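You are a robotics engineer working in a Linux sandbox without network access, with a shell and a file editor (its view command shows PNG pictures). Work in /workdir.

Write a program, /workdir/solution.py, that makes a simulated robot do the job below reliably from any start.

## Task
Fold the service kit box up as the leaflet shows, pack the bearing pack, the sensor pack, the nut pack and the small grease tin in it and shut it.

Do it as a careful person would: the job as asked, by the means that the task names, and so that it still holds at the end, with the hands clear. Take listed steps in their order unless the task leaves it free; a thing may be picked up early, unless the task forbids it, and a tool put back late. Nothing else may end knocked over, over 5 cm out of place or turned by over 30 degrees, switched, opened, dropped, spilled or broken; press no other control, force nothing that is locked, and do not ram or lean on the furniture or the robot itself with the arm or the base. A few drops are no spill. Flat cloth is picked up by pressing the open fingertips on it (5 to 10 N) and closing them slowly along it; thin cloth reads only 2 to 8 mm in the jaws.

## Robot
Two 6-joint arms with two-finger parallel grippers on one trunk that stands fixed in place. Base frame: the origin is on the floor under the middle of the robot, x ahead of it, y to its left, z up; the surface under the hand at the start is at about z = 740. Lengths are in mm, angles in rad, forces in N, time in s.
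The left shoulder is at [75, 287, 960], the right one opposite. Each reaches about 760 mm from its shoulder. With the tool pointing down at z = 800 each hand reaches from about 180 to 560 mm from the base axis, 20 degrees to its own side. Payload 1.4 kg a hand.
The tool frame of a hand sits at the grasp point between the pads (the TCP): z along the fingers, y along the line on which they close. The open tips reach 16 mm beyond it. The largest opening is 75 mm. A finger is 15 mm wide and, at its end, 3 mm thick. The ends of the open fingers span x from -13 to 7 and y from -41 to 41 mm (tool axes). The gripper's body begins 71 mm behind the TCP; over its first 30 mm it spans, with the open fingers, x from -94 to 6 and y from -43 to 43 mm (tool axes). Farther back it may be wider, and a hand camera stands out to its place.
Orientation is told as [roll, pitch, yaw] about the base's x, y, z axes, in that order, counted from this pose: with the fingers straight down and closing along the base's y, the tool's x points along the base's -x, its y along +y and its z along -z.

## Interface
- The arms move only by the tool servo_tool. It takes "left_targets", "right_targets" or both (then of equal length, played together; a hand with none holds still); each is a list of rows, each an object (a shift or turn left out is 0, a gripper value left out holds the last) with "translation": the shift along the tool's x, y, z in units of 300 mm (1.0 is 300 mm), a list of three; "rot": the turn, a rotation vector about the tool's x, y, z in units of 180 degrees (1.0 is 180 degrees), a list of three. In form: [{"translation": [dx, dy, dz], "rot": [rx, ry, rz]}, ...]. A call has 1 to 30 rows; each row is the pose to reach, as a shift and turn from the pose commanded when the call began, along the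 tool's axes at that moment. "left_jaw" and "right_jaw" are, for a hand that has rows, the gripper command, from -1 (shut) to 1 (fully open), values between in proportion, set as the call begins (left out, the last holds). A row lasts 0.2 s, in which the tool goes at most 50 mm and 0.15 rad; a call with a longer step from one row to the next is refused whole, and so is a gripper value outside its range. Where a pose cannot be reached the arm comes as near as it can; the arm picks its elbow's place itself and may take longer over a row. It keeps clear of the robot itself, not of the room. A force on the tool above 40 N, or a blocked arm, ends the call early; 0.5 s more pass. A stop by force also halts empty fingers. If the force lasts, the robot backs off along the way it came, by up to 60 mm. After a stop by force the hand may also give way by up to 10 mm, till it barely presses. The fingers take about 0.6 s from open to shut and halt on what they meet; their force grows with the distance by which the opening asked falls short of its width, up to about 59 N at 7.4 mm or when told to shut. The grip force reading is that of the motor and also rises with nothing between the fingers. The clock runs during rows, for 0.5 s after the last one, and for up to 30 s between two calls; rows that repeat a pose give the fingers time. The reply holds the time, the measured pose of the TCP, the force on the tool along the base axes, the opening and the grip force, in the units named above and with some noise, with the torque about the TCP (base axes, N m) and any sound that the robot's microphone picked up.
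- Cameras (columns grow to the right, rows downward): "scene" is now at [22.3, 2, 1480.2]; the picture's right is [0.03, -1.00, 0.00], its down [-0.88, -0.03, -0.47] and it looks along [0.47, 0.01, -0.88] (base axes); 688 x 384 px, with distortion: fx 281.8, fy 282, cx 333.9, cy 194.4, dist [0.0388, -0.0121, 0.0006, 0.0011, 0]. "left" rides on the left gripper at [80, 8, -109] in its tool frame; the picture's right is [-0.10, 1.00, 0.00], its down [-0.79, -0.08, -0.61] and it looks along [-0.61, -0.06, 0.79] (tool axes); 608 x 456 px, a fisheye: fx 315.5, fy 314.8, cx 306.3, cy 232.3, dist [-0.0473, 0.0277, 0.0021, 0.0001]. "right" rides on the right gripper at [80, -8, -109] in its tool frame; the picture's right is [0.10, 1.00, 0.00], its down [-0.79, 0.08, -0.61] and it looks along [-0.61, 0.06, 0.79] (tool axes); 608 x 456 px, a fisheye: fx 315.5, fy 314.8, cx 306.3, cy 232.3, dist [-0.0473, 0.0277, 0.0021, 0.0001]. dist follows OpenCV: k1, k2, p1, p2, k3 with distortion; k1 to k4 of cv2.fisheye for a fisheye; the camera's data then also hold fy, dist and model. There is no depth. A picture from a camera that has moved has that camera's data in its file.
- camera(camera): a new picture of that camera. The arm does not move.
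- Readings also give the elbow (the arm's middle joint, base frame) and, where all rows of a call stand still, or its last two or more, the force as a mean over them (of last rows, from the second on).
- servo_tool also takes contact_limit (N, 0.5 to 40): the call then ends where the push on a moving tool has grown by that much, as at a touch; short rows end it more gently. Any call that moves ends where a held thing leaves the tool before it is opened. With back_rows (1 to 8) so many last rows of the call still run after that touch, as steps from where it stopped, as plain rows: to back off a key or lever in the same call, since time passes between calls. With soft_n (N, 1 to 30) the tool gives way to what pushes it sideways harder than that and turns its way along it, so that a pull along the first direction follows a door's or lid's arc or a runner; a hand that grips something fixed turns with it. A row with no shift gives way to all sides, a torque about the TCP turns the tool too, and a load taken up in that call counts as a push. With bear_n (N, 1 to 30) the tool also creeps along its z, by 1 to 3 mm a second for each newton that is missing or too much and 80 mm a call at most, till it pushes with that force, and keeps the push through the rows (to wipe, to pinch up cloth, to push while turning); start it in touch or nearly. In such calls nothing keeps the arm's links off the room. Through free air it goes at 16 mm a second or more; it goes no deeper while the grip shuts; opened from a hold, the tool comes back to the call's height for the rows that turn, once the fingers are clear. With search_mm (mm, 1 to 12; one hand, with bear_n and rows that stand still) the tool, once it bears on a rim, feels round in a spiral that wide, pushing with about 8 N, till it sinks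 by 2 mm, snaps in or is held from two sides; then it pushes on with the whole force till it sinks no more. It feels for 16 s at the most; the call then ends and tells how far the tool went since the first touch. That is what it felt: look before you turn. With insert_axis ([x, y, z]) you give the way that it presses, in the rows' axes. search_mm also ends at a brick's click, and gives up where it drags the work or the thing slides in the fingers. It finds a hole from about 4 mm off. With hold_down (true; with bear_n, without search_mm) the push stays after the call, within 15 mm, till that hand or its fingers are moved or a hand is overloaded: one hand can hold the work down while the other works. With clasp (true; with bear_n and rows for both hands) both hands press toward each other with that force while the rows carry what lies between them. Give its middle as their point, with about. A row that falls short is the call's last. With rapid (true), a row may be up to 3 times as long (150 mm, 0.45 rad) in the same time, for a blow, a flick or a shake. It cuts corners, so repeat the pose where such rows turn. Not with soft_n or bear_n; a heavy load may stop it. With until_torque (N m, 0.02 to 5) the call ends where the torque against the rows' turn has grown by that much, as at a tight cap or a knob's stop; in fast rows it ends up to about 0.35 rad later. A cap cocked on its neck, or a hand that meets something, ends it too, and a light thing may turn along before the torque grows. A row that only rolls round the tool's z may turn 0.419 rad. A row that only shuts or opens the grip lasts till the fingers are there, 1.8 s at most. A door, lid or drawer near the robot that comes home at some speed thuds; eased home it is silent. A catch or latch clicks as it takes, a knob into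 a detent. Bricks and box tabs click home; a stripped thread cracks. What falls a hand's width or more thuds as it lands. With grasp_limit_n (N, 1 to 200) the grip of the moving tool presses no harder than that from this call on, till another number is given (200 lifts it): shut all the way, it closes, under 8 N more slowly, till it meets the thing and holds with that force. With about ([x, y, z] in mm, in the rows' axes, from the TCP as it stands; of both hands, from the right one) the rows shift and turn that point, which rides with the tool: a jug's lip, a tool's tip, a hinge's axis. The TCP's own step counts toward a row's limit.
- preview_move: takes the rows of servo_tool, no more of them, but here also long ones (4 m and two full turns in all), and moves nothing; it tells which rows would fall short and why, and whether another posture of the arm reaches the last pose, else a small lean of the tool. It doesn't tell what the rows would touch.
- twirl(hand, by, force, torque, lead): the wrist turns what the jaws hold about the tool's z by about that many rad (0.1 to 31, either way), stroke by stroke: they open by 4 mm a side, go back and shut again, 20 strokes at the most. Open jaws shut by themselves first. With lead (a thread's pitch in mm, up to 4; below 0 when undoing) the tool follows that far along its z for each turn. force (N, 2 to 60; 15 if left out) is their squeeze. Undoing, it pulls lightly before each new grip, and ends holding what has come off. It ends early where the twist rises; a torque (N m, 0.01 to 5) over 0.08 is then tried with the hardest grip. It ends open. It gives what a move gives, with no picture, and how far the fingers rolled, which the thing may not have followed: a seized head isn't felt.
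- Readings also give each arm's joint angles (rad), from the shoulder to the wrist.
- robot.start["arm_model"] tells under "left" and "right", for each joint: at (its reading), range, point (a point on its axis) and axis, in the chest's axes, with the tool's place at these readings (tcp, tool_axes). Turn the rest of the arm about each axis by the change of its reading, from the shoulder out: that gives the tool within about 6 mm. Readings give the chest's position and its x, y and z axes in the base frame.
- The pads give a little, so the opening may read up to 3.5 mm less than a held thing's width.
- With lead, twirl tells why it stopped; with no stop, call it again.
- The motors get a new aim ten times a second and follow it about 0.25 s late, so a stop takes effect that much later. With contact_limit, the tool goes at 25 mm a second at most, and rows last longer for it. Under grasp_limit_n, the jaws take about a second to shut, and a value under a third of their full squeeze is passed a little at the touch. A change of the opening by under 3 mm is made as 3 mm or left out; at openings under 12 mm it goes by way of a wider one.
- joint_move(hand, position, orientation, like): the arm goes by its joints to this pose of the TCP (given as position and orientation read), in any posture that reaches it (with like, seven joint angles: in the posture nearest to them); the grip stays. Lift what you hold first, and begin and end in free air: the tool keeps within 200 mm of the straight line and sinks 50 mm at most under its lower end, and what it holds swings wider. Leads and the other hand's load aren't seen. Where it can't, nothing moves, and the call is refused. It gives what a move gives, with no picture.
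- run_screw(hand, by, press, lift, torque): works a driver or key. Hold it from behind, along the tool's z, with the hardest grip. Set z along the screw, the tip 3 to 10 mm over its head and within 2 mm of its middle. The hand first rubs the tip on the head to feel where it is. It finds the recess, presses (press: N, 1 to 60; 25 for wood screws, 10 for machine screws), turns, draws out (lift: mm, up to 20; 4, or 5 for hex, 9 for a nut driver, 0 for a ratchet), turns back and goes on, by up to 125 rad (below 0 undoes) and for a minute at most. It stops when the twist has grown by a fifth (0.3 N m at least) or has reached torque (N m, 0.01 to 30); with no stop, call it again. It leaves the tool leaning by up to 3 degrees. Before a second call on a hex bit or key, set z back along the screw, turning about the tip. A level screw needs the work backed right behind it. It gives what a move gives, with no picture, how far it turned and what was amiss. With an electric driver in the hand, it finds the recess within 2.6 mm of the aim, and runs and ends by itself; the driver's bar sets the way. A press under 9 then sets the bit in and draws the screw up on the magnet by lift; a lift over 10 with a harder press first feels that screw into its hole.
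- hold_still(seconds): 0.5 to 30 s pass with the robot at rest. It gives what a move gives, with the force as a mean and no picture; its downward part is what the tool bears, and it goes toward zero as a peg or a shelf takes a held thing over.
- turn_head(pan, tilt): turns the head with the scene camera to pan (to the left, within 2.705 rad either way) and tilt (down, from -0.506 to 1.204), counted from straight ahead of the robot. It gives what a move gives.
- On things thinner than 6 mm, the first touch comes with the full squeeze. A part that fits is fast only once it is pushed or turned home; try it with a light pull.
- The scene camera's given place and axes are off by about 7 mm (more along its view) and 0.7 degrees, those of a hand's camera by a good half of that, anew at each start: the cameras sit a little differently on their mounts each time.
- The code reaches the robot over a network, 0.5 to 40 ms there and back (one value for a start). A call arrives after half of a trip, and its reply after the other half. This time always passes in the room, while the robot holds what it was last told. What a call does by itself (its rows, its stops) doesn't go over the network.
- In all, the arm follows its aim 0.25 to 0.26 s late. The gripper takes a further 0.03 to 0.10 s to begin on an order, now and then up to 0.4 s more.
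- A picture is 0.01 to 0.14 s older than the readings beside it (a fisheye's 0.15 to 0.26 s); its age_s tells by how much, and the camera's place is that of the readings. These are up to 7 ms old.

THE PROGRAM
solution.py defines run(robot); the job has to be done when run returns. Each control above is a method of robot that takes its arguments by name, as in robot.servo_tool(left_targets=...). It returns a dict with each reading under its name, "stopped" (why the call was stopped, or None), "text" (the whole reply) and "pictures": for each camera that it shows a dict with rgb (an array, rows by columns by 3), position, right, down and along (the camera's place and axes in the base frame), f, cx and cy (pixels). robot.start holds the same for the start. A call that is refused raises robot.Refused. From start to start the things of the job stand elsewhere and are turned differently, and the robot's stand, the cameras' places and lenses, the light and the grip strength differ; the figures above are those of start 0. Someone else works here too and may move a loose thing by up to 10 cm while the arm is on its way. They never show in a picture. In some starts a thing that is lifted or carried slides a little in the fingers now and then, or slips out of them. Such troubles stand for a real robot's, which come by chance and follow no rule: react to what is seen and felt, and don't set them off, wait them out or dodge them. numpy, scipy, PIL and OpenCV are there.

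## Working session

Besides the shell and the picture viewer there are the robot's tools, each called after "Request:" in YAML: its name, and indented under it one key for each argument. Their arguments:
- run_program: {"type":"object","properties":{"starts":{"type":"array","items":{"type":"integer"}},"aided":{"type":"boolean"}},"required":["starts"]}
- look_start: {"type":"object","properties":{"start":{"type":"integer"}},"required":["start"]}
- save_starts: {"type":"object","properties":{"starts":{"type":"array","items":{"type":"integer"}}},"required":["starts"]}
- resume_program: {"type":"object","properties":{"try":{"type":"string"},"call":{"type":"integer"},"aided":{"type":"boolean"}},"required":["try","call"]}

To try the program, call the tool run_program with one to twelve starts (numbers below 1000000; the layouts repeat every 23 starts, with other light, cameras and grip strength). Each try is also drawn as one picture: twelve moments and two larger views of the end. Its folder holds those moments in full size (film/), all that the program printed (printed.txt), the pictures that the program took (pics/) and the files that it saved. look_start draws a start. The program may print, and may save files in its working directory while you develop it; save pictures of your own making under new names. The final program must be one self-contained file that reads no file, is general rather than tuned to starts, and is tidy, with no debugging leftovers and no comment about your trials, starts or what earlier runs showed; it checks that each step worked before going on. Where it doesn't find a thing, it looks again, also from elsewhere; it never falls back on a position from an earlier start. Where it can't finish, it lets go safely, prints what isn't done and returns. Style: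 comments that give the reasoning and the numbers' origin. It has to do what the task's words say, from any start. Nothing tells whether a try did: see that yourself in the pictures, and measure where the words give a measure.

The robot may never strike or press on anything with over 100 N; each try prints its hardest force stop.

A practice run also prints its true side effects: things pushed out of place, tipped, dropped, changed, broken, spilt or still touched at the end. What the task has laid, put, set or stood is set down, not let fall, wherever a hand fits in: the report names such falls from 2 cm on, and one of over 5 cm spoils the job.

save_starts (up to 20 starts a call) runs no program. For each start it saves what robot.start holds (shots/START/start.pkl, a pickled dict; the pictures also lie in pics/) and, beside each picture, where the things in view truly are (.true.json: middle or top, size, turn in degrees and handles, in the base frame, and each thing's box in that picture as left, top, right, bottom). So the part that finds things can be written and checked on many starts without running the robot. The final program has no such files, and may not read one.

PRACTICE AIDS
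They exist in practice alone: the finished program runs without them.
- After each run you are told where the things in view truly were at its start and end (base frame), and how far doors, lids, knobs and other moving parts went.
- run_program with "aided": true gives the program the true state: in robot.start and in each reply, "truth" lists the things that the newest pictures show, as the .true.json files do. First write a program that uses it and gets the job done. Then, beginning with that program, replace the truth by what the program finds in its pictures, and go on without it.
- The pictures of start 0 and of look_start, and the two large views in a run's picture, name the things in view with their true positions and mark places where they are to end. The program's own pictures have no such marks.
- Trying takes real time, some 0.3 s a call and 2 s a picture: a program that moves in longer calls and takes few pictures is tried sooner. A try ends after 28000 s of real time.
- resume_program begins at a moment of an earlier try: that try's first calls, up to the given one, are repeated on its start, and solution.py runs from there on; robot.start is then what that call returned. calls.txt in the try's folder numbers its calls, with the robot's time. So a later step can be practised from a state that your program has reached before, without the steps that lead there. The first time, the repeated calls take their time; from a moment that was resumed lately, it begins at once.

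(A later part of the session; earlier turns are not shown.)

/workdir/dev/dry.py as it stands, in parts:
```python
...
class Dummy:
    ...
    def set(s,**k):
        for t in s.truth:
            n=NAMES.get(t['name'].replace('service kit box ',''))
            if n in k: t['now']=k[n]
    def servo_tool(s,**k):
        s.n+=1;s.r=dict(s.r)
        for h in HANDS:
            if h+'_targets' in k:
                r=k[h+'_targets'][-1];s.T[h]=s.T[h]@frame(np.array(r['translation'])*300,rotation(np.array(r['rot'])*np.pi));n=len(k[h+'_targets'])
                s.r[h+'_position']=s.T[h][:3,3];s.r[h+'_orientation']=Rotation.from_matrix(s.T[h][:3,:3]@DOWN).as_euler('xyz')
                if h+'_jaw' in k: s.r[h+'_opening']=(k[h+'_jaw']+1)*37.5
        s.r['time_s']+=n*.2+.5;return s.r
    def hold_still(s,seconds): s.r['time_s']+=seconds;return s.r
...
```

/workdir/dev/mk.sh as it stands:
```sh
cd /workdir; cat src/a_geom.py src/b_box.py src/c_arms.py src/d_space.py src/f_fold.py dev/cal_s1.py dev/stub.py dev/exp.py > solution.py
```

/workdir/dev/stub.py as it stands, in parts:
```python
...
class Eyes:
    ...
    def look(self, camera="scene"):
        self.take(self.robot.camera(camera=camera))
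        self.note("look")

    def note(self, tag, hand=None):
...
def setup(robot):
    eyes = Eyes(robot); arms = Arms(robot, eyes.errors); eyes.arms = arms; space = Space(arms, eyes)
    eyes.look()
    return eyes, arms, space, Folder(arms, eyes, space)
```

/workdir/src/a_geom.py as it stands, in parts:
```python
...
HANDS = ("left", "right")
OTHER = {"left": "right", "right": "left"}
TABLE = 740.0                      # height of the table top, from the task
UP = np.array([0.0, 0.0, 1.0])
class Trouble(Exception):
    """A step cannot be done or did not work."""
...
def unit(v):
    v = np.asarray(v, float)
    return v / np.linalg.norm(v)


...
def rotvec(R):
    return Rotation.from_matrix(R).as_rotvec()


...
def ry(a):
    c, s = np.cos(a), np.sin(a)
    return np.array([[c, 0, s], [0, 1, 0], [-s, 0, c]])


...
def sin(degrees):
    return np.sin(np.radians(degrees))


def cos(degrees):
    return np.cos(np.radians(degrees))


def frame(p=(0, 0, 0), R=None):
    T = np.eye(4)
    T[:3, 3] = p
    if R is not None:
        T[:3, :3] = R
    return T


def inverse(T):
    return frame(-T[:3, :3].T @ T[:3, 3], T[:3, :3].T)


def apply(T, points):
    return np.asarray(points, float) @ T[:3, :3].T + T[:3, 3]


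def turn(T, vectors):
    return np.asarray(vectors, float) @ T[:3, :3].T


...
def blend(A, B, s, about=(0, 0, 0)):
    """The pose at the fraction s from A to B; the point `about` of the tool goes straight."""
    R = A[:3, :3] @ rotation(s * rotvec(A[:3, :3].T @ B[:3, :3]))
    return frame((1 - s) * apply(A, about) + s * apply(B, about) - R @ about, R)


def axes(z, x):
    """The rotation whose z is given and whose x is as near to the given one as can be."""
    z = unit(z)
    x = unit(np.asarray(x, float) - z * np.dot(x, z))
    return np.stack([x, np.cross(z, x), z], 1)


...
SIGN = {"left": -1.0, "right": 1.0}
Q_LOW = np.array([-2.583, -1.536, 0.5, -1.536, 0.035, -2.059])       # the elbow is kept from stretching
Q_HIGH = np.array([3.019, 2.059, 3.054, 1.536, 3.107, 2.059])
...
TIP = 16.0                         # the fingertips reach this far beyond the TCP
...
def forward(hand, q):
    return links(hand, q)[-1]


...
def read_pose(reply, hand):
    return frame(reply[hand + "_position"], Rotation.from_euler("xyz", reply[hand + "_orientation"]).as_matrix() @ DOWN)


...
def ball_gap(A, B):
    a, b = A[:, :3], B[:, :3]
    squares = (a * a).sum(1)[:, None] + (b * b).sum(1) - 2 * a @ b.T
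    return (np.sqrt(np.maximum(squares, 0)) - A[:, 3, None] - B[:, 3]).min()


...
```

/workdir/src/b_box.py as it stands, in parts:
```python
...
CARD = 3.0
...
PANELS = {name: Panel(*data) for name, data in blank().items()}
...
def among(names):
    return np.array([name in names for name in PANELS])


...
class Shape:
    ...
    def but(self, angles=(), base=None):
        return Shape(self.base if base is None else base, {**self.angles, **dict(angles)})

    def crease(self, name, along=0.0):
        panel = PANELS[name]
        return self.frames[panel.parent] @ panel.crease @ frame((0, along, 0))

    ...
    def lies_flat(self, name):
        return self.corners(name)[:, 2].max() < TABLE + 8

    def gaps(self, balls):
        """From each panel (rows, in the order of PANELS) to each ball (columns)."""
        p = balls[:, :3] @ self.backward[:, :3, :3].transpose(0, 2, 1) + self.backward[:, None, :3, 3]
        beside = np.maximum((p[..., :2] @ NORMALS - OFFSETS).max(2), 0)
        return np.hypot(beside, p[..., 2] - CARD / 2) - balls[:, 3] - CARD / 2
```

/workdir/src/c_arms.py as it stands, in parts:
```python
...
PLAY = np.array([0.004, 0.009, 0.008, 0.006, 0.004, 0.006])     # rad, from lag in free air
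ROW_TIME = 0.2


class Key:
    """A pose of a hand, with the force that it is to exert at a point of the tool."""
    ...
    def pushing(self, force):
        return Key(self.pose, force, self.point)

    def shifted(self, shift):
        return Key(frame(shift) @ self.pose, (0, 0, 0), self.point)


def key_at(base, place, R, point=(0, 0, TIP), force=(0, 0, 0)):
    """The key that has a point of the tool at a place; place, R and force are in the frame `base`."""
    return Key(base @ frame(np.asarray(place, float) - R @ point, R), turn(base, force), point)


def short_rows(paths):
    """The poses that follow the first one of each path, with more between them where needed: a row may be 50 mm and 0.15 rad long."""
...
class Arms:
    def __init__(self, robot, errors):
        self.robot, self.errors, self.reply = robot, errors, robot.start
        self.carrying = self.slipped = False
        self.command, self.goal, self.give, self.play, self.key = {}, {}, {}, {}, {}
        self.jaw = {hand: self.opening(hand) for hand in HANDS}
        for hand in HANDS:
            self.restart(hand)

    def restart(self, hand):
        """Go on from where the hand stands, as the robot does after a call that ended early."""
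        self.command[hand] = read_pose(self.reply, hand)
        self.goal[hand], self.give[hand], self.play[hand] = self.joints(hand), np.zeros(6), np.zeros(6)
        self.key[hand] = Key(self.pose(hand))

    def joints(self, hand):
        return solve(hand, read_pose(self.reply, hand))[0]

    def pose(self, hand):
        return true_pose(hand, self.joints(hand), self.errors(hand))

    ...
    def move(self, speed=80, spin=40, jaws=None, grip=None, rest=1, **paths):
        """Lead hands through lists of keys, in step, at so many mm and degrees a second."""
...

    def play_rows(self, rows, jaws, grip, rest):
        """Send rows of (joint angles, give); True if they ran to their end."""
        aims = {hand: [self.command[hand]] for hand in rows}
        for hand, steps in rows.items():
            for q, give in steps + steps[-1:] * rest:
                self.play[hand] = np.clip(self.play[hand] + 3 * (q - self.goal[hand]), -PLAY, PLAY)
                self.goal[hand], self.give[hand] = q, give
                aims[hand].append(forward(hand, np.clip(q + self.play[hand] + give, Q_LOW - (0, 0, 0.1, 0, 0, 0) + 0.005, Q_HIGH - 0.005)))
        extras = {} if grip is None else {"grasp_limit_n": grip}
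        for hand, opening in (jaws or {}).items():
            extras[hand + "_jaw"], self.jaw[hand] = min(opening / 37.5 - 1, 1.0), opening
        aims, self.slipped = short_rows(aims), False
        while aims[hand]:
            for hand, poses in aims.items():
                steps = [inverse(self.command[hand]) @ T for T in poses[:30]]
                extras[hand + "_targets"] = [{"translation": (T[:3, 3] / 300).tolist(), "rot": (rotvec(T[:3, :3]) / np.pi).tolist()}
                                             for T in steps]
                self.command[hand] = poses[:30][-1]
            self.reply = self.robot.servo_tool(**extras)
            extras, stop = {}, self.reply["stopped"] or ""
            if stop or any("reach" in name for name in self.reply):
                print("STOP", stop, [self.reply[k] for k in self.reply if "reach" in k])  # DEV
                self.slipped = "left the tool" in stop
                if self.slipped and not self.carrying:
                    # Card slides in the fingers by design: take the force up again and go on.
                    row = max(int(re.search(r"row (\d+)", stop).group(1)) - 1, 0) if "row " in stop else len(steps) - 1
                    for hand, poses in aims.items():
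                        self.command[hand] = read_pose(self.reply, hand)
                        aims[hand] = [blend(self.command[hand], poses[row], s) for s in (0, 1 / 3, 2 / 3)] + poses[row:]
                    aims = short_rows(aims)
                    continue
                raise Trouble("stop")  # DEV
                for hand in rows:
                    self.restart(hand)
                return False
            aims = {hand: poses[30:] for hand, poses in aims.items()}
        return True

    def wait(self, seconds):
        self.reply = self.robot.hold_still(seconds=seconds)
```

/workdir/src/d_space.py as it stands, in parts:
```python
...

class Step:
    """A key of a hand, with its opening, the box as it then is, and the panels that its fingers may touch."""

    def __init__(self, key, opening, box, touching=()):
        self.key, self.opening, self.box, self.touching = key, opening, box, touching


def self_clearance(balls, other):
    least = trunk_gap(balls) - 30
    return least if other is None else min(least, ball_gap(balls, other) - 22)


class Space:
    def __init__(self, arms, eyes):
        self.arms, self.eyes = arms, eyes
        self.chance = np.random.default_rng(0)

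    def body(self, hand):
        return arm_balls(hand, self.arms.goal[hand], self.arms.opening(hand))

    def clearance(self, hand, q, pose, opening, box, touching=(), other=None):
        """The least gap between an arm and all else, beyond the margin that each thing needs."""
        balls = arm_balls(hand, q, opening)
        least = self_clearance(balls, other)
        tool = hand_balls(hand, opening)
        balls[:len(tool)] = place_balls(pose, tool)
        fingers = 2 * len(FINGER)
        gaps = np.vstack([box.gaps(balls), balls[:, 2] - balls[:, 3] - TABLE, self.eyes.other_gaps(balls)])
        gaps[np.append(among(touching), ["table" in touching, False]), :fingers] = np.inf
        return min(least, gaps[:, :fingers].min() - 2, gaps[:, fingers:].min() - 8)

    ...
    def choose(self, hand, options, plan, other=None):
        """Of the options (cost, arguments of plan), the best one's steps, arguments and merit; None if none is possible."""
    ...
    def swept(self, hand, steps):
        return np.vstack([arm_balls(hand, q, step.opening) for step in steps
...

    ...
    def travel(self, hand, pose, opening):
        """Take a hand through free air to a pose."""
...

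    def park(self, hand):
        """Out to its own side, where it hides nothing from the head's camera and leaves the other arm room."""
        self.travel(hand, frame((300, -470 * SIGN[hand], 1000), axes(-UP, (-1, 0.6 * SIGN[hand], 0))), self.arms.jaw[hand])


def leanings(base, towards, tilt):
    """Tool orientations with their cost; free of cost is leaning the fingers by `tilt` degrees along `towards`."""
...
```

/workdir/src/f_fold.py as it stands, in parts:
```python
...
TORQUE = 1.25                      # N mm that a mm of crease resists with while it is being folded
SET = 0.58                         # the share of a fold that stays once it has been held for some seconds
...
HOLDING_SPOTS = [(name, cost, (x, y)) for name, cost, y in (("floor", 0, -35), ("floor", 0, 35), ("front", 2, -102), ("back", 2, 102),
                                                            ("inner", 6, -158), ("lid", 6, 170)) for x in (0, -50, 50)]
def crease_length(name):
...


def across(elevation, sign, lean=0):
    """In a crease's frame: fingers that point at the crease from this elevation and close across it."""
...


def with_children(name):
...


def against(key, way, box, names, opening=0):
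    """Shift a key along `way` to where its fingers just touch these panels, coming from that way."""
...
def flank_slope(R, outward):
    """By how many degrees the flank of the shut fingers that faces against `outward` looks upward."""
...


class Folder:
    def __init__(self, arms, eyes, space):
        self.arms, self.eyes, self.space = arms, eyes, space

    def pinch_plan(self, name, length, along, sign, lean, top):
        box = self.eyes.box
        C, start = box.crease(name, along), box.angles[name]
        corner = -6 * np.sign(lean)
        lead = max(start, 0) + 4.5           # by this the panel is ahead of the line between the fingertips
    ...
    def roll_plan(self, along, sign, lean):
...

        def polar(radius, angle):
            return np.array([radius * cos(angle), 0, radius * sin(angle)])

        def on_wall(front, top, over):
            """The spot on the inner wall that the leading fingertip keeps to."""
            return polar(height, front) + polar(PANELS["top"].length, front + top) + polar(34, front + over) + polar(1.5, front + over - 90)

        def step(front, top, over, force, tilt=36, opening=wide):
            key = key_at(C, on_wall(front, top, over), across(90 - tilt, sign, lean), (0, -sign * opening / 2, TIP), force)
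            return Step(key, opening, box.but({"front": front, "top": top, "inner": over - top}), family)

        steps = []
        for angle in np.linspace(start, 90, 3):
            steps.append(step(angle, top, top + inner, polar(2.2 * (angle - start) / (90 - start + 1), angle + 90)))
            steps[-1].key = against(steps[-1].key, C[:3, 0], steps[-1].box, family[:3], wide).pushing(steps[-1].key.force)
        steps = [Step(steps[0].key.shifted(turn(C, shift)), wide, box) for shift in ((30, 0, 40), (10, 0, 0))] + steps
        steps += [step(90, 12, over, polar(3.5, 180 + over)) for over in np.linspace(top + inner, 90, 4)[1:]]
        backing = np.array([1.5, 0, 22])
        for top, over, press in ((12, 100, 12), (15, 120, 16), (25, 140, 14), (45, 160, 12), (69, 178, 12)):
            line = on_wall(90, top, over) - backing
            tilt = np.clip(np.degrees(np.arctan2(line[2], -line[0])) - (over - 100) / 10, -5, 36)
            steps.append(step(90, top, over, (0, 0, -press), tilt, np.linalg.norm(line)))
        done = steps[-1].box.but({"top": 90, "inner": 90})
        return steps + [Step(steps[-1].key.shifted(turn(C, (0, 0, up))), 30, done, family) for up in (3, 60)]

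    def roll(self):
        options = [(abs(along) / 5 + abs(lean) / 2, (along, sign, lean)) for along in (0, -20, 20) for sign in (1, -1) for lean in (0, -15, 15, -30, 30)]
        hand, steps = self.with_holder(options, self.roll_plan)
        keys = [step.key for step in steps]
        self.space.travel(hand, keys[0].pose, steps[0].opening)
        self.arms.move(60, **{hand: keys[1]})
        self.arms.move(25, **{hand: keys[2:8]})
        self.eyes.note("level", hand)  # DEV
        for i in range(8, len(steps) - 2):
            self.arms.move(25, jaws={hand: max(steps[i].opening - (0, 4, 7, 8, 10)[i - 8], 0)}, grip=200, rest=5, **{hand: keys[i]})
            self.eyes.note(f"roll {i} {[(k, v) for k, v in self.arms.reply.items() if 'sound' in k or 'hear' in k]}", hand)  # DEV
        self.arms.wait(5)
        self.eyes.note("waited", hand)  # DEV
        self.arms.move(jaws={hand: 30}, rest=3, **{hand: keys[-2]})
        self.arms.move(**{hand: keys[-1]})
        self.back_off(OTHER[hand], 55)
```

```bash
cd /workdir && head -4 runs/046_start1/printed.txt | cut -c1-200; python3 -c "
from PIL import Image
im=Image.open('runs/046_start1/film.png');im.crop((0,600,1280,1000)).save('pics/a.png')"
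```

```text
look 441s 394,69,-1,0| fe-=87 fe+=84 be-=88 be+=87 f=42 i=27
holder left (0, 102) [ 0.2 -0.4 -0.9] [-1.  -0.1 -0.2] worker [-0.  -0.1 -1. ] [-1.  0.  0.] 32.44063573828694
STOP stopped in row 5 (right hand): the held thing left the tool; the commanded pose is now the measured one []
squeezed 469s 393,71,-1,0| s-=87 fe-=90 fe+=90 be-=88 be+=87 f=91 t=51 i=124 | r [-40.2 -64.   30.1] want [-40.  -67.5  21. ] rot [ 0.2  0.  -0.5] F [-1.3 -1.  16.7] w 10.1 39.4
```

View /workdir/pics/a.png

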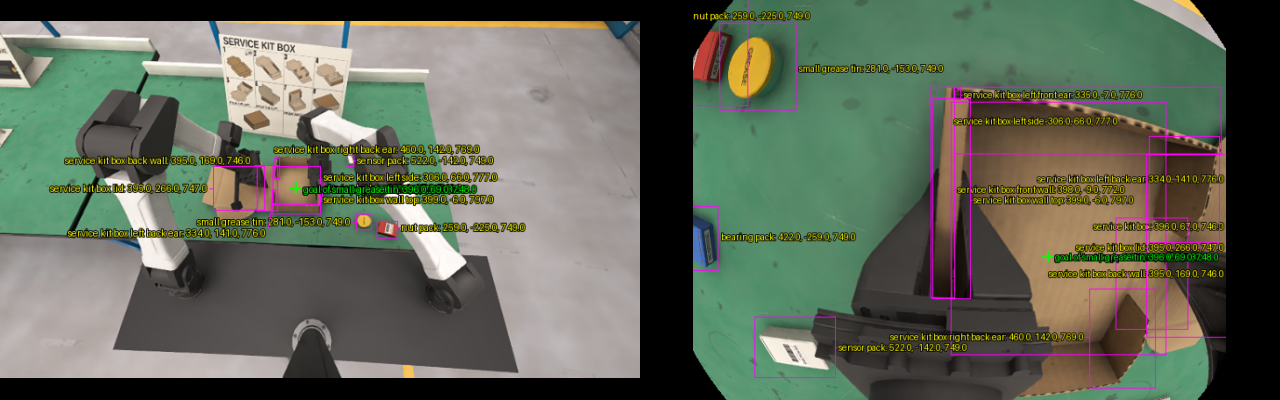

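```bash
cd /workdir && python3 - <<'E'
s=open('src/c_arms.py').read()
a=s.index("    def play_rows(");b=s.index("    def wait(")
s=s[:a]+'''    def play_rows(self, rows, jaws, grip, rest):
        """Send rows of (joint angles, give); True if they ran to their end."""
        aims = {hand: [self.command[hand]] for hand in rows}
        for hand, steps in rows.items():
            for q, give in steps + steps[-1:] * rest:
                self.play[hand] = np.clip(self.play[hand] + 3 * (q - self.goal[hand]), -PLAY, PLAY)
                self.goal[hand] = q
                aims[hand].append(forward(hand, np.clip(q + self.play[hand] + give, AIM_LOW, AIM_HIGH)))
        extras = {} if grip is None else {"grasp_limit_n": grip}
        for hand, opening in (jaws or {}).items():
            extras[hand + "_jaw"], self.jaw[hand] = min(opening / 37.5 - 1, 1.0), opening
        aims = short_rows(aims)
        while any(aims.values()):
            for hand, poses in aims.items():
                steps = [inverse(self.command[hand]) @ T for T in poses[:30]]
                extras[hand + "_targets"] = [{"translation": (T[:3, 3] / 300).tolist(), "rot": (rotvec(T[:3, :3]) / np.pi).tolist()}
                                             for T in steps]
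                self.command[hand] = poses[:30][-1]
            self.take(self.robot.servo_tool(**extras))
            extras, stop = {}, self.reply["stopped"] or ""
            if "left the tool" in stop and not self.carrying:
                # Card slides in the fingers by design. The stop has let both arms go slack: take up their forces and go on.
                row = re.search(r"row (\\d+)", stop)
                row = max(int(row.group(1)) - 1, 0) if row else len(steps) - 1
                count = len(aims[hand])
                for hand in HANDS:
                    poses = aims.get(hand, [self.command[hand]] * count)[row:]
                    self.command[hand] = read_pose(self.reply, hand)
                    aims[hand] = [blend(self.command[hand], poses[0], s) for s in (0, 0.25, 0.5, 0.75)] + poses
                aims = short_rows(aims)
            elif stop or any("reach" in name for name in self.reply):
                print("STOP", stop, [self.reply[k] for k in self.reply if "reach" in k])  # DEV
                for hand in HANDS if stop else rows:
                    self.restart(hand)
                return False
            else:
                aims = {hand: poses[30:] for hand, poses in aims.items()}
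        return True

    def take(self, reply):
        self.reply = reply
        self.clicks += str(reply.get("heard")).count("click")
        if reply.get("heard"): print("heard", reply["heard"])  # DEV

    def wait(self, seconds):
        self.take(self.robot.hold_still(seconds=seconds))
'''
s=s.replace("        self.carrying = self.slipped = False\n","        self.carrying, self.clicks = False, 0\n")
s=s.replace("self.command, self.goal, self.give, self.play, self.key = {}, {}, {}, {}, {}","self.command, self.goal, self.play, self.key = {}, {}, {}, {}")
s=s.replace("self.goal[hand], self.give[hand], self.play[hand] = self.joints(hand), np.zeros(6), np.zeros(6)","self.goal[hand], self.play[hand] = self.joints(hand), np.zeros(6)")
s=s.replace("ROW_TIME = 0.2\n","AIM_LOW, AIM_HIGH = Q_LOW - (0, 0, 0.1, 0, 0, 0) + 0.005, Q_HIGH - 0.005\nROW_TIME = 0.2\n")
open('src/c_arms.py','w').write(s)

s=open('src/d_space.py').read()
a=s.index("class Step:");b=s.index("def self_clearance")
s=s[:a]+'''class Step:
    """A key of a hand, with its opening, the box as it then is, and the panels that its fingers may touch.

    The hand gets there at `speed` (mm/s) and `spin` (degrees/s), and stays for `hold` seconds. With `grip` (N) the
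    fingers shut on the way; `opening` then is the width that they are expected to stop at.
    """

    def __init__(self, key, opening, box, touching=(), speed=60, spin=35, grip=None, hold=0):
        self.key, self.opening, self.box, self.touching = key, opening, box, list(touching)
        self.speed, self.spin, self.grip, self.hold = speed, spin, grip, hold


'''+s[b:]
s=s.replace('''        gaps[np.append(among(touching), ["table" in touching, False]), :fingers] = np.inf
''','''        gaps[np.append(among(touching), ["table" in touching, False]), :len(tool) if "body" in touching else fingers] = np.inf
''')
s=s.replace('''    def park(self, hand):''','''    def perform(self, hand, steps):
        """Do steps, as many as may be in one move; True if none was stopped."""
        keys = []
        for step, following in zip(steps, steps[1:] + [None]):
            keys.append(step.key)
            jaw = 0 if step.grip else step.opening
            changes = jaw != self.arms.jaw[hand] or (step.grip or self.grip[hand]) != self.grip[hand]
            if not changes and not step.hold and following and (following.speed, following.spin, following.grip) == (step.speed, step.spin, step.grip) \\
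                    and (step.grip or following.opening == step.opening):
                continue
            self.grip[hand] = step.grip or self.grip[hand]
            if not self.arms.move(step.speed, step.spin, {hand: jaw} if changes else None, step.grip if changes else None,
                                  (7 if step.grip else 3) if changes else 1, **{hand: keys}):
                return False
            keys = []
            if step.hold:
                self.arms.wait(step.hold)
                self.eyes.note("held", hand)  # DEV
        return True

    def park(self, hand):''').replace("        self.chance = np","        self.grip = dict.fromkeys(HANDS)\n        self.chance = np")
open('src/d_space.py','w').write(s)

s=open('src/f_fold.py').read()
head=s[:s.index("class Folder:")]
open('src/f_fold.py','w').write(head+'''def polar(radius, angle):
    """A vector in a crease's frame."""
    return np.array([radius * cos(angle), 0, radius * sin(angle)])


def stages(start, end, step):
    return np.linspace(start, end, int(abs(end - start) / step) + 2)


def drawn_out(step, way, box=None):
    """The step that has the fingers drawn back along their length."""
    return Step(step.key.shifted(-way * step.key.pose[:3, 2]), step.opening, box or step.box)


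class Folder:
    def __init__(self, arms, eyes, space):
        self.arms, self.eyes, self.space = arms, eyes, space

    def go(self, hand, steps):
        self.space.travel(hand, steps[0].key.pose, steps[0].opening)
        return self.space.perform(hand, steps[1:])

    def back_off(self, hand, way=55):
        """Draw the fingers out along their length."""
        key = self.arms.key[hand]
        self.arms.move(**{hand: [key.pushing((0, 0, 0)), key.shifted(-way * key.pose[:3, 2])]})

    def pinch_plan(self, name, length, along, sign, lean, top):
        box = self.eyes.box
        C, start = box.crease(name, along), box.angles[name]
        corner = -6 * np.sign(lean)
        lead = max(start, 0) + 4.5           # by this the panel is ahead of the line between the fingertips
        span = length * cos(lead)
        weight = 26 if start < 8 else 20
        touching = ["table", PANELS[name].parent] + with_children(name)

        def step(z, tilt, opening, press=0, inward=0.0, **manner):
            inward *= np.clip((35 - tilt) / 20, 0, 1) * (1 if start < 8 else 0.6)
            key = key_at(C, (-5, 0, z), across(90 + tilt, sign, lean), (corner, -sign * opening / 2, TIP), (-inward * press, 0, -press))
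            return Step(key, opening, box.but({name: tilt + lead}), touching, **manner)

        wide = span + 14
        steps = [step(40, -4.5, wide), step(7, -4.5, wide), step(0, -4.5, wide, 1, speed=12), step(0, -4.5, wide, weight, speed=12),
                 step(0, -4.5, wide, weight, 0.31, speed=12), step(0, -4.5, span + 2, weight, 0.31, grip=11)]
        steps += [step(0, tilt, span + 1, weight, 0.31, grip=11, spin=5) for tilt in np.linspace(-4.5, top, 4)[1:]]
        steps[-1].hold = 8
        steps += [Step(steps[-1].key.pushing((0, 0, -press)), 75, steps[-1].box, touching) for press in (10, 0)]
        return steps + [drawn_out(steps[-1], 50, box)]

    def pinch_up(self, name, length, top=38):
        """Lift a panel that lies flat: one fingertip presses beside its crease, the other pinches its edge."""
        reach = crease_length(name) / 2 - 30
        options = [(abs(along) / 30 + abs(lean) + (top - angle) * 1.5, (name, length, along, sign, lean, angle))
                   for along in (0, -reach, reach) for sign in (1, -1) for lean in (0, -15, 15, -30, 30)
                   for angle in np.arange(top, 19, -5)]
        choices = {hand: self.space.choose(hand, options, self.pinch_plan) for hand in HANDS}
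        hand = max(HANDS, key=lambda hand: choices[hand][2] if choices[hand] else -np.inf)
        if choices[hand] is None:
            raise Trouble(f"the {name} cannot be reached")
        print("pinch", hand, [str(a) for a in choices[hand][1]])  # DEV
        self.make_room(hand, choices[hand][0])
        self.go(hand, choices[hand][0])

    def make_room(self, hand, steps):
        if ball_gap(self.space.swept(hand, steps[::2] + steps[-1:]), self.space.body(OTHER[hand])) < 40:
            self.space.park(OTHER[hand])

    def lift(self, name, length, least=13):
        for _ in range(5):
            if sum(self.eyes.box.angles[other] for other in ([name] if name != "top" else [name, "inner"])) >= least:
                return
            self.pinch_up(name, length)
            self.eyes.look()
        raise Trouble(f"the {name} does not come up")

    def hold_plan(self, spot, R, boxes):
        """Shut fingertips pressing on a panel that lies on the table."""
        key = key_at(self.eyes.box.base, (*spot, CARD + 1), self.eyes.box.base[:3, :3].T @ R, force=(0, 0, -20))
        flat = [name for name in PANELS if boxes[0].lies_flat(name)]
        return [Step(key.shifted(-65 * R[:, 2]), 0, boxes[0])] + [Step(key, 0, box, flat + ["table"]) for box in boxes]

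    def with_holder(self, options, plan, until=None):
        """Choose a hand and its steps, and how the other one holds a panel down meanwhile; start holding."""
        options = {hand: list(options) for hand in HANDS}
        choices = {hand: self.space.choose(hand, options[hand], plan) for hand in HANDS}
        for _ in range(8):
            hand = max(HANDS, key=lambda hand: choices[hand][2] if choices[hand] else -np.inf)
            if choices[hand] is None:
                break
            other, (steps, arguments, _) = OTHER[hand], choices[hand]
            held = steps[:until]
            boxes = [step.box for step in held[::max(len(held) // 3, 1)] + held[-1:]]
            holds = [(cost + extra, (spot, R, boxes)) for name, extra, spot in HOLDING_SPOTS
                     if all(box.lies_flat(name) for box in boxes)
                     for cost, R in leanings(np.eye(4), (0.5, SIGN[other], 0), 30)]
            holding = self.space.choose(other, holds, self.hold_plan, self.space.swept(hand, held[::2] + held[-1:]))
            if holding is not None:
                print("holder", other, holding[1][0], holding[1][1][:, 2].round(2), f"{holding[2]:.0f} worker", [a if np.isscalar(a) else a[:, 2].round(1).tolist() for a in arguments], f"{choices[hand][2]:.0f}")  # DEV
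                self.make_room(other, holding[0][:2])
                self.space.travel(other, holding[0][0].key.pose, 0)
                key = holding[0][1].key
                self.arms.move(60, **{other: [key.shifted(6 * UP), key.shifted(2 * UP), key.shifted(-2 * UP), key]})
                return hand, steps
            options[hand] = [option for option in options[hand] if option[1] is not arguments]
            choices[hand] = self.space.choose(hand, options[hand], plan)
        raise Trouble("the two hands find no room to work together")

    def two_handed(self, options, plan):
        hand, steps = self.with_holder(options, plan)
        self.go(hand, steps)
        self.back_off(OTHER[hand])

    def push(self, box, name, along, R, effort=1.0):
        """Shut fingers that push a panel round a level crease: by its edge while it is low, later on its face."""
        C, family = box.crease(name, along), [name] if name.startswith("side") else with_children(name)
        corners = apply(inverse(C), np.vstack([box.corners(other) for other in family])) * (1, 0, 1)
        edge = turn(C, corners[np.linalg.norm(corners, axis=1).argmax()])
        span, out = np.linalg.norm(edge), unit(edge)
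        normal, level = np.cross(C[:3, 1], out), np.cross(C[:3, 1], UP)
        rise = np.degrees(np.arctan2(out[2], out @ level)) % 360
        face = np.clip((rise - 60) / 30, 0, 1)
        radius = span - face * min(0.28 * span, 32)
        tip = C[:3, 3] + radius * out + (1 - face) * 17 * R[:, 2]
        tip[2] = max(tip[2], TABLE + 4)
        key = against(key_at(np.eye(4), tip, R), level if rise < 90 else normal, box, family)
        # Friction lifts the edge only while the fingers also push toward the crease.
        slant = np.clip(rise + flank_slope(R, level) + 15, 28, 90)
        force = -TORQUE * crease_length(name) / radius * (effort * normal + (1 - face) * cos(slant) / sin(slant) * out)
        return Step(key.pushing(force), 0, box, with_children(name) + ["table"], speed=25 if span < 120 else 45)

    def push_plan(self, name, top, along, R):
        box = self.eyes.box
        start = box.angles[name]
        steps = [self.push(box.but({name: angle}), name, along, R, float(angle > start)) for angle in stages(start, top, 15)]
        beside = Step(steps[0].key.shifted(8 * box.crease(name)[:3, 0]), 0, box, ["table"])
        touch = Step(steps[0].key.pushing((0, 0, 0)), 0, box, steps[0].touching, speed=25)
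        return [drawn_out(beside, 50), beside, touch] + steps

    def sweep_plan(self, name, top, along, R):
        steps = self.push_plan(name, top, along, R)
        steps[-1].hold = 10
        # The way back ends where the panel no longer follows.
        steps += [Step(step.key.pushing((0, 0, 0)), 0, step.box, step.touching) for step in steps[-2:2:-1]
                  if step.box.angles[name] > SET * top - 15]
        return steps + [drawn_out(steps[-1], 55)]

    def push_options(self, name, top):
        reach = crease_length(name) / 2 - 25
        outward = self.eyes.box.crease(name)[:3, 0]
        return [(cost + abs(along) / 30 + max(-flank_slope(R, outward), 0), (name, top, along, R))
                for along in (0, -reach, reach) for cost, R in leanings(np.eye(4), -outward, 15)]

    def sweep(self, name, top):
        self.two_handed(self.push_options(name, top), self.sweep_plan)

    def twist_plan(self, name, top, radius, depth, sign, lean, carrier, upright):
        """Fingers that reach down along a steep crease, hold the panel by its faces and turn it."""
        box = self.eyes.box
        start, held = box.angles[name], box.but({carrier: upright})
        down = -np.sign(box.crease(name)[2, 1])

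        def step(shape, angle, opening, **manner):
            fold = frame(R=ry(-np.radians(angle)))
            R = (held.crease(name) @ fold)[:3, :3] @ axes((0, down, 0), (sign, 0, 0)) @ ry(np.radians(lean))
            key = key_at(np.eye(4), apply(shape.crease(name) @ fold, (radius, down * depth, 0)), R)
            return Step(key, opening, shape.but({name: angle}), [name, "flap"], **manner)

        wide = 30 + abs(upright - box.angles[carrier]) / 2
        steps = [step(box, start, wide), step(held, start, wide)] + [step(held, angle, 3, grip=40) for angle in stages(start, top, 25)]
        steps[-1].hold = 12
        rest = min(SET * top, 90)
        steps += [step(held, rest, 3, grip=40), step(box, rest, 3, grip=40), step(box, rest, 24)]
        return [drawn_out(steps[0], 45)] + steps + [drawn_out(steps[-1], 45)]

    def twist(self, name, top, depth, carrier, uprights):
        length = PANELS[name].length
        options = [(abs(lean) / 2 + 2 * less + i, (name, top - less, length - 9 - (7 if sign < 0 else 0), depth, sign, lean, carrier, upright))
                   for sign in (1, -1) for lean in (0, -12, 12, -24, 24) for less in (0, 8, 16) for i, upright in enumerate(uprights)]
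        self.two_handed(options, self.twist_plan)

    def roll_plan(self, along, sign):
        """Open fingers astride the front wall: the leading one rolls the inner wall over, the other backs the front."""
        box = self.eyes.box
        start, top, inner = (box.angles[name] for name in ("front", "top", "inner"))
        C, family = box.crease("front", sign * along), with_children("front")
        touching, wide = family + ["front ear+", "front ear-"], 52

        def on_wall(front, top, over):
            """The spot on the inner wall that the leading fingertip keeps to."""
            return (polar(PANELS["front"].length, front) + polar(PANELS["top"].length, front + top) + polar(34, front + over) +
                    polar(CARD / 2, front + over - 90))

        def step(front, top, over, force, tilt=36, opening=wide):
            key = key_at(C, on_wall(front, top, over), across(90 - tilt, sign), (0, -sign * opening / 2, TIP), force)
            return Step(key, opening, box.but({"front": front, "top": top, "inner": over - top}), touching, speed=25)

        steps = []
        for angle in np.linspace(start, 90, 3):
            steps.append(step(angle, top, top + inner, polar(2.2 * (angle - start) / (90 - start + 1), angle + 90)))
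            steps[-1].key = against(steps[-1].key, C[:3, 0], steps[-1].box, family, wide).pushing(steps[-1].key.force)
        steps = [Step(steps[0].key.shifted(turn(C, shift)), wide, box) for shift in ((30, 0, 40), (10, 0, 0))] + steps
        steps += [step(90, 12, over, polar(3.5, 180 + over)) for over in np.linspace(top + inner, 90, 4)[1:]]
        backing = np.array([CARD / 2, 0, 22])
        for top, over, press, squeeze in ((12, 100, 12, 0), (15, 120, 16, 4), (25, 140, 14, 7), (45, 160, 12, 8), (60, 180, 12, 9)):
            line = on_wall(90, top, over) - backing
            tilt = np.clip(np.degrees(np.arctan2(line[2], -line[0])) - (over - 100) / 10, -5, 36)
            steps.append(step(90, top, over, (0, 0, -press), tilt, np.linalg.norm(line)))
            steps[-1].opening -= squeeze
        done = steps[-1].box.but({"top": 90, "inner": 90, "side+": 90, "side-": 90})

        def seat(lean, height, press, opening=10, grip=8):
            key = key_at(C, (-3.4, 0, height), across(90, sign, lean), (-6, 0, TIP))
            return Step(Key(key.pose, (0, 0, -press), (-85, 0, -71)), opening, done, touching + ["body", "side+", "side-"], speed=20, grip=grip)

        steps += [seat(0, 19, 0), seat(12, 9, 5), seat(24, 9, 10), seat(26, 9, 20), seat(20, 9, 0), seat(20, 9, 0, 26, None)]
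        return steps + [drawn_out(steps[-1], 65)]

    def roll(self):
        options = [(abs(along - 40) / 2, (along, sign)) for along in (40, 30, 50) for sign in (1, -1)]
        hand, steps = self.with_holder(options, self.roll_plan)
        clicks = self.arms.clicks
        self.space.travel(hand, steps[0].key.pose, steps[0].opening)
        self.arms.move(grip=200, **{hand: steps[1].key})
        if self.space.perform(hand, steps[2:-3]):
            for press in (25, 29, 33, 37, 41):
                if self.arms.clicks >= clicks + 2 or not self.arms.move(rest=4, **{hand: steps[-4].key.pushing((0, 0, -press))}):
                    break
                self.eyes.note(f"seat {press}", hand)  # DEV
        self.space.perform(hand, steps[-3:])
        self.back_off(OTHER[hand])

    def flap_plan(self, top, low, along, sign, lean):
        """Fingers that hold the flap by its faces and turn it; the lid leans back as far as the wrist needs."""
        box = self.eyes.box
        back, start = box.angles["back"], box.angles["flap"]

        def step(share, angle, opening, **manner):
            shape = box.but({"back": back + share * min(low - back, 0), "flap": angle})
            key = key_at(shape.crease("flap", along) @ frame(R=ry(-np.radians(angle))), (14, 0, 0), across(0, sign, lean))
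            return Step(key, opening, shape, ["flap", "lid"], **manner)

        steps = [step(0, start, 30)] + [step(share, start + share * (top - start), 3, grip=45) for share in np.linspace(0, 1, 6)]
        steps[-1].hold = 12
        steps += [step(0.6, SET * top, 3, grip=45), step(0.6, SET * top, 26)]
        return [drawn_out(steps[0], 50)] + steps + [drawn_out(steps[-1], 50)]

    def fold_flap(self):
        options = [((143 - top) * 2 + (50 - low) / 4 + abs(lean) / 3 + abs(along - 30) / 10, (top, low, along * sign, sign, lean))
                   for top in (143, 138, 130) for low in (45, 30, 15, 2) for along in (30, 0, 50) for sign in (1, -1) for lean in (0, -15, 15, -30)]
        self.two_handed(options, self.flap_plan)

    def lid_plan(self, name, top, along, R):
        steps = self.push_plan(name, top, along, R)
        box = steps[-1].box
        steps += [self.push(box.but({"lid": angle}), "lid", -along * 0 + along, R) for angle in np.linspace(box.angles["lid"], 42, 3)[1:]]
        steps += [self.push(box.but({"lid": angle, "flap": 100, "wing+": 90, "wing-": 90}), "lid", along, R) for angle in (55, 67, 78, 90)]
        return steps + [drawn_out(steps[-1], 50)]

    def tuck_plan(self, along, R, boxes):
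        """Shut fingers that push the flap in behind the front wall, 18 mm above it."""
        base = self.eyes.box.base
        keys = [key_at(np.eye(4), apply(base, (along, y, 72)), R) for y in (-125, -90, -66)]
        return [Step(key, 0, boxes[0], ["flap"], speed=30) for key in keys] + [Step(keys[-1], 0, boxes[1], ["flap", "lid"])]

    def shut(self):
        hand, steps = self.with_holder(self.push_options("back", 90), self.lid_plan, -5)
        other = OTHER[hand]
        self.go(hand, steps[:-5])
        self.eyes.note("half", hand)  # DEV
        self.back_off(other, 110)
        self.space.perform(hand, steps[-5:-3])
        self.eyes.note("low", hand)  # DEV
        self.eyes.box = steps[-4].box.but({"flap": 75})
        options = [(cost + abs(along) / 10, (along, R, [step.box for step in steps[-4:-2]])) for along in (0, -30, 30)
                   for cost, R in leanings(self.eyes.box.base, (0, 1, 0), 45) if cost < 6]
        tuck = self.space.choose(other, options, self.tuck_plan, self.space.swept(hand, steps[-4:-1]))[0]
        self.go(other, tuck[:3])
        self.eyes.note("tucked", other)  # DEV
        self.space.perform(hand, steps[-3:-2])
        self.eyes.note("in", hand)  # DEV
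        self.space.perform(other, tuck[1::-1])
        for press in (3, 8, 14, 20):
            self.arms.move(30, rest=4, **{hand: steps[-2].key.pushing((0, 0, -press))})
            self.eyes.note(f"press {press}", hand)  # DEV
        self.arms.wait(15)
        self.back_off(hand)
''')
E
cat > dev/exp.py <<'E'
HIDDEN.update({"side+": 80, "side-": 80})
def run(robot, d=None):
    eyes, arms, space, f = setup(robot)
    def did(**k):
        if d: d.set(**k)
        eyes.look()
    f.roll(); HIDDEN.update({"side+": 90, "side-": 90}); did(front=90, top=90, inner=90, **{"side+": 90, "side-": 90})
    if d: f.pinch_up("flap", 43); did(flap=17)
    f.lift("flap", 43)
    f.sweep("back", 90); did(back=52)
    for s in "-+":
        b = eyes.box.angles["back"]
        f.twist("wing" + s, 145, -34, "back", (b, 65, 78, 88)); did(**{"wing" + s: 84})
    f.fold_flap(); did(flap=83, back=40)
    f.shut(); did()
E
sh dev/mk.sh; cd dev; cat > t.py <<'E'
from dry import *
d=Dummy()
d.set(**{'side-':80,'side+':80,"back ear-":88, "back ear+":88, "front ear-":88, "front ear+":81,"front":42,"inner":27})
for t in d.truth:
    if t['name']=='service kit box': t['centre']=[394,69,742];t['yaw']=-1
print([t['name'] for t in d.truth if 'box' in t['name']])
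t=time.time();run(d,d);print(time.time()-t)
E
python3 t.py 2>&1| grep -v "^look\|^held\|^seat" | cut -c1-160
```

```text
['service kit box', 'service kit box inside', 'service kit box left side', 'service kit box left front ear', 'service kit box left back ear', 'service kit box f
holder left (0, 102) [ 0.2 -0.4 -0.9] 42 worker [40, -1] 10
pinch left ['flap', '43', '0', '1', '0', '38']
pinch left ['flap', '43', '0', '1', '0', '38']
pinch left ['flap', '43', '0', '1', '0', '38']
pinch left ['flap', '43', '0', '1', '0', '38']
pinch left ['flap', '43', '0', '1', '0', '38']
pinch left ['flap', '43', '0', '1', '0', '38']
Traceback (most recent call last):
  File "/workdir/dev/t.py", line 7, in <module>
    t=time.time();run(d,d);print(time.time()-t)
                  ~~~^^^^^
  File "<string>", line 1074, in run
  File "<string>", line 803, in lift
Trouble: the flap does not come up
```

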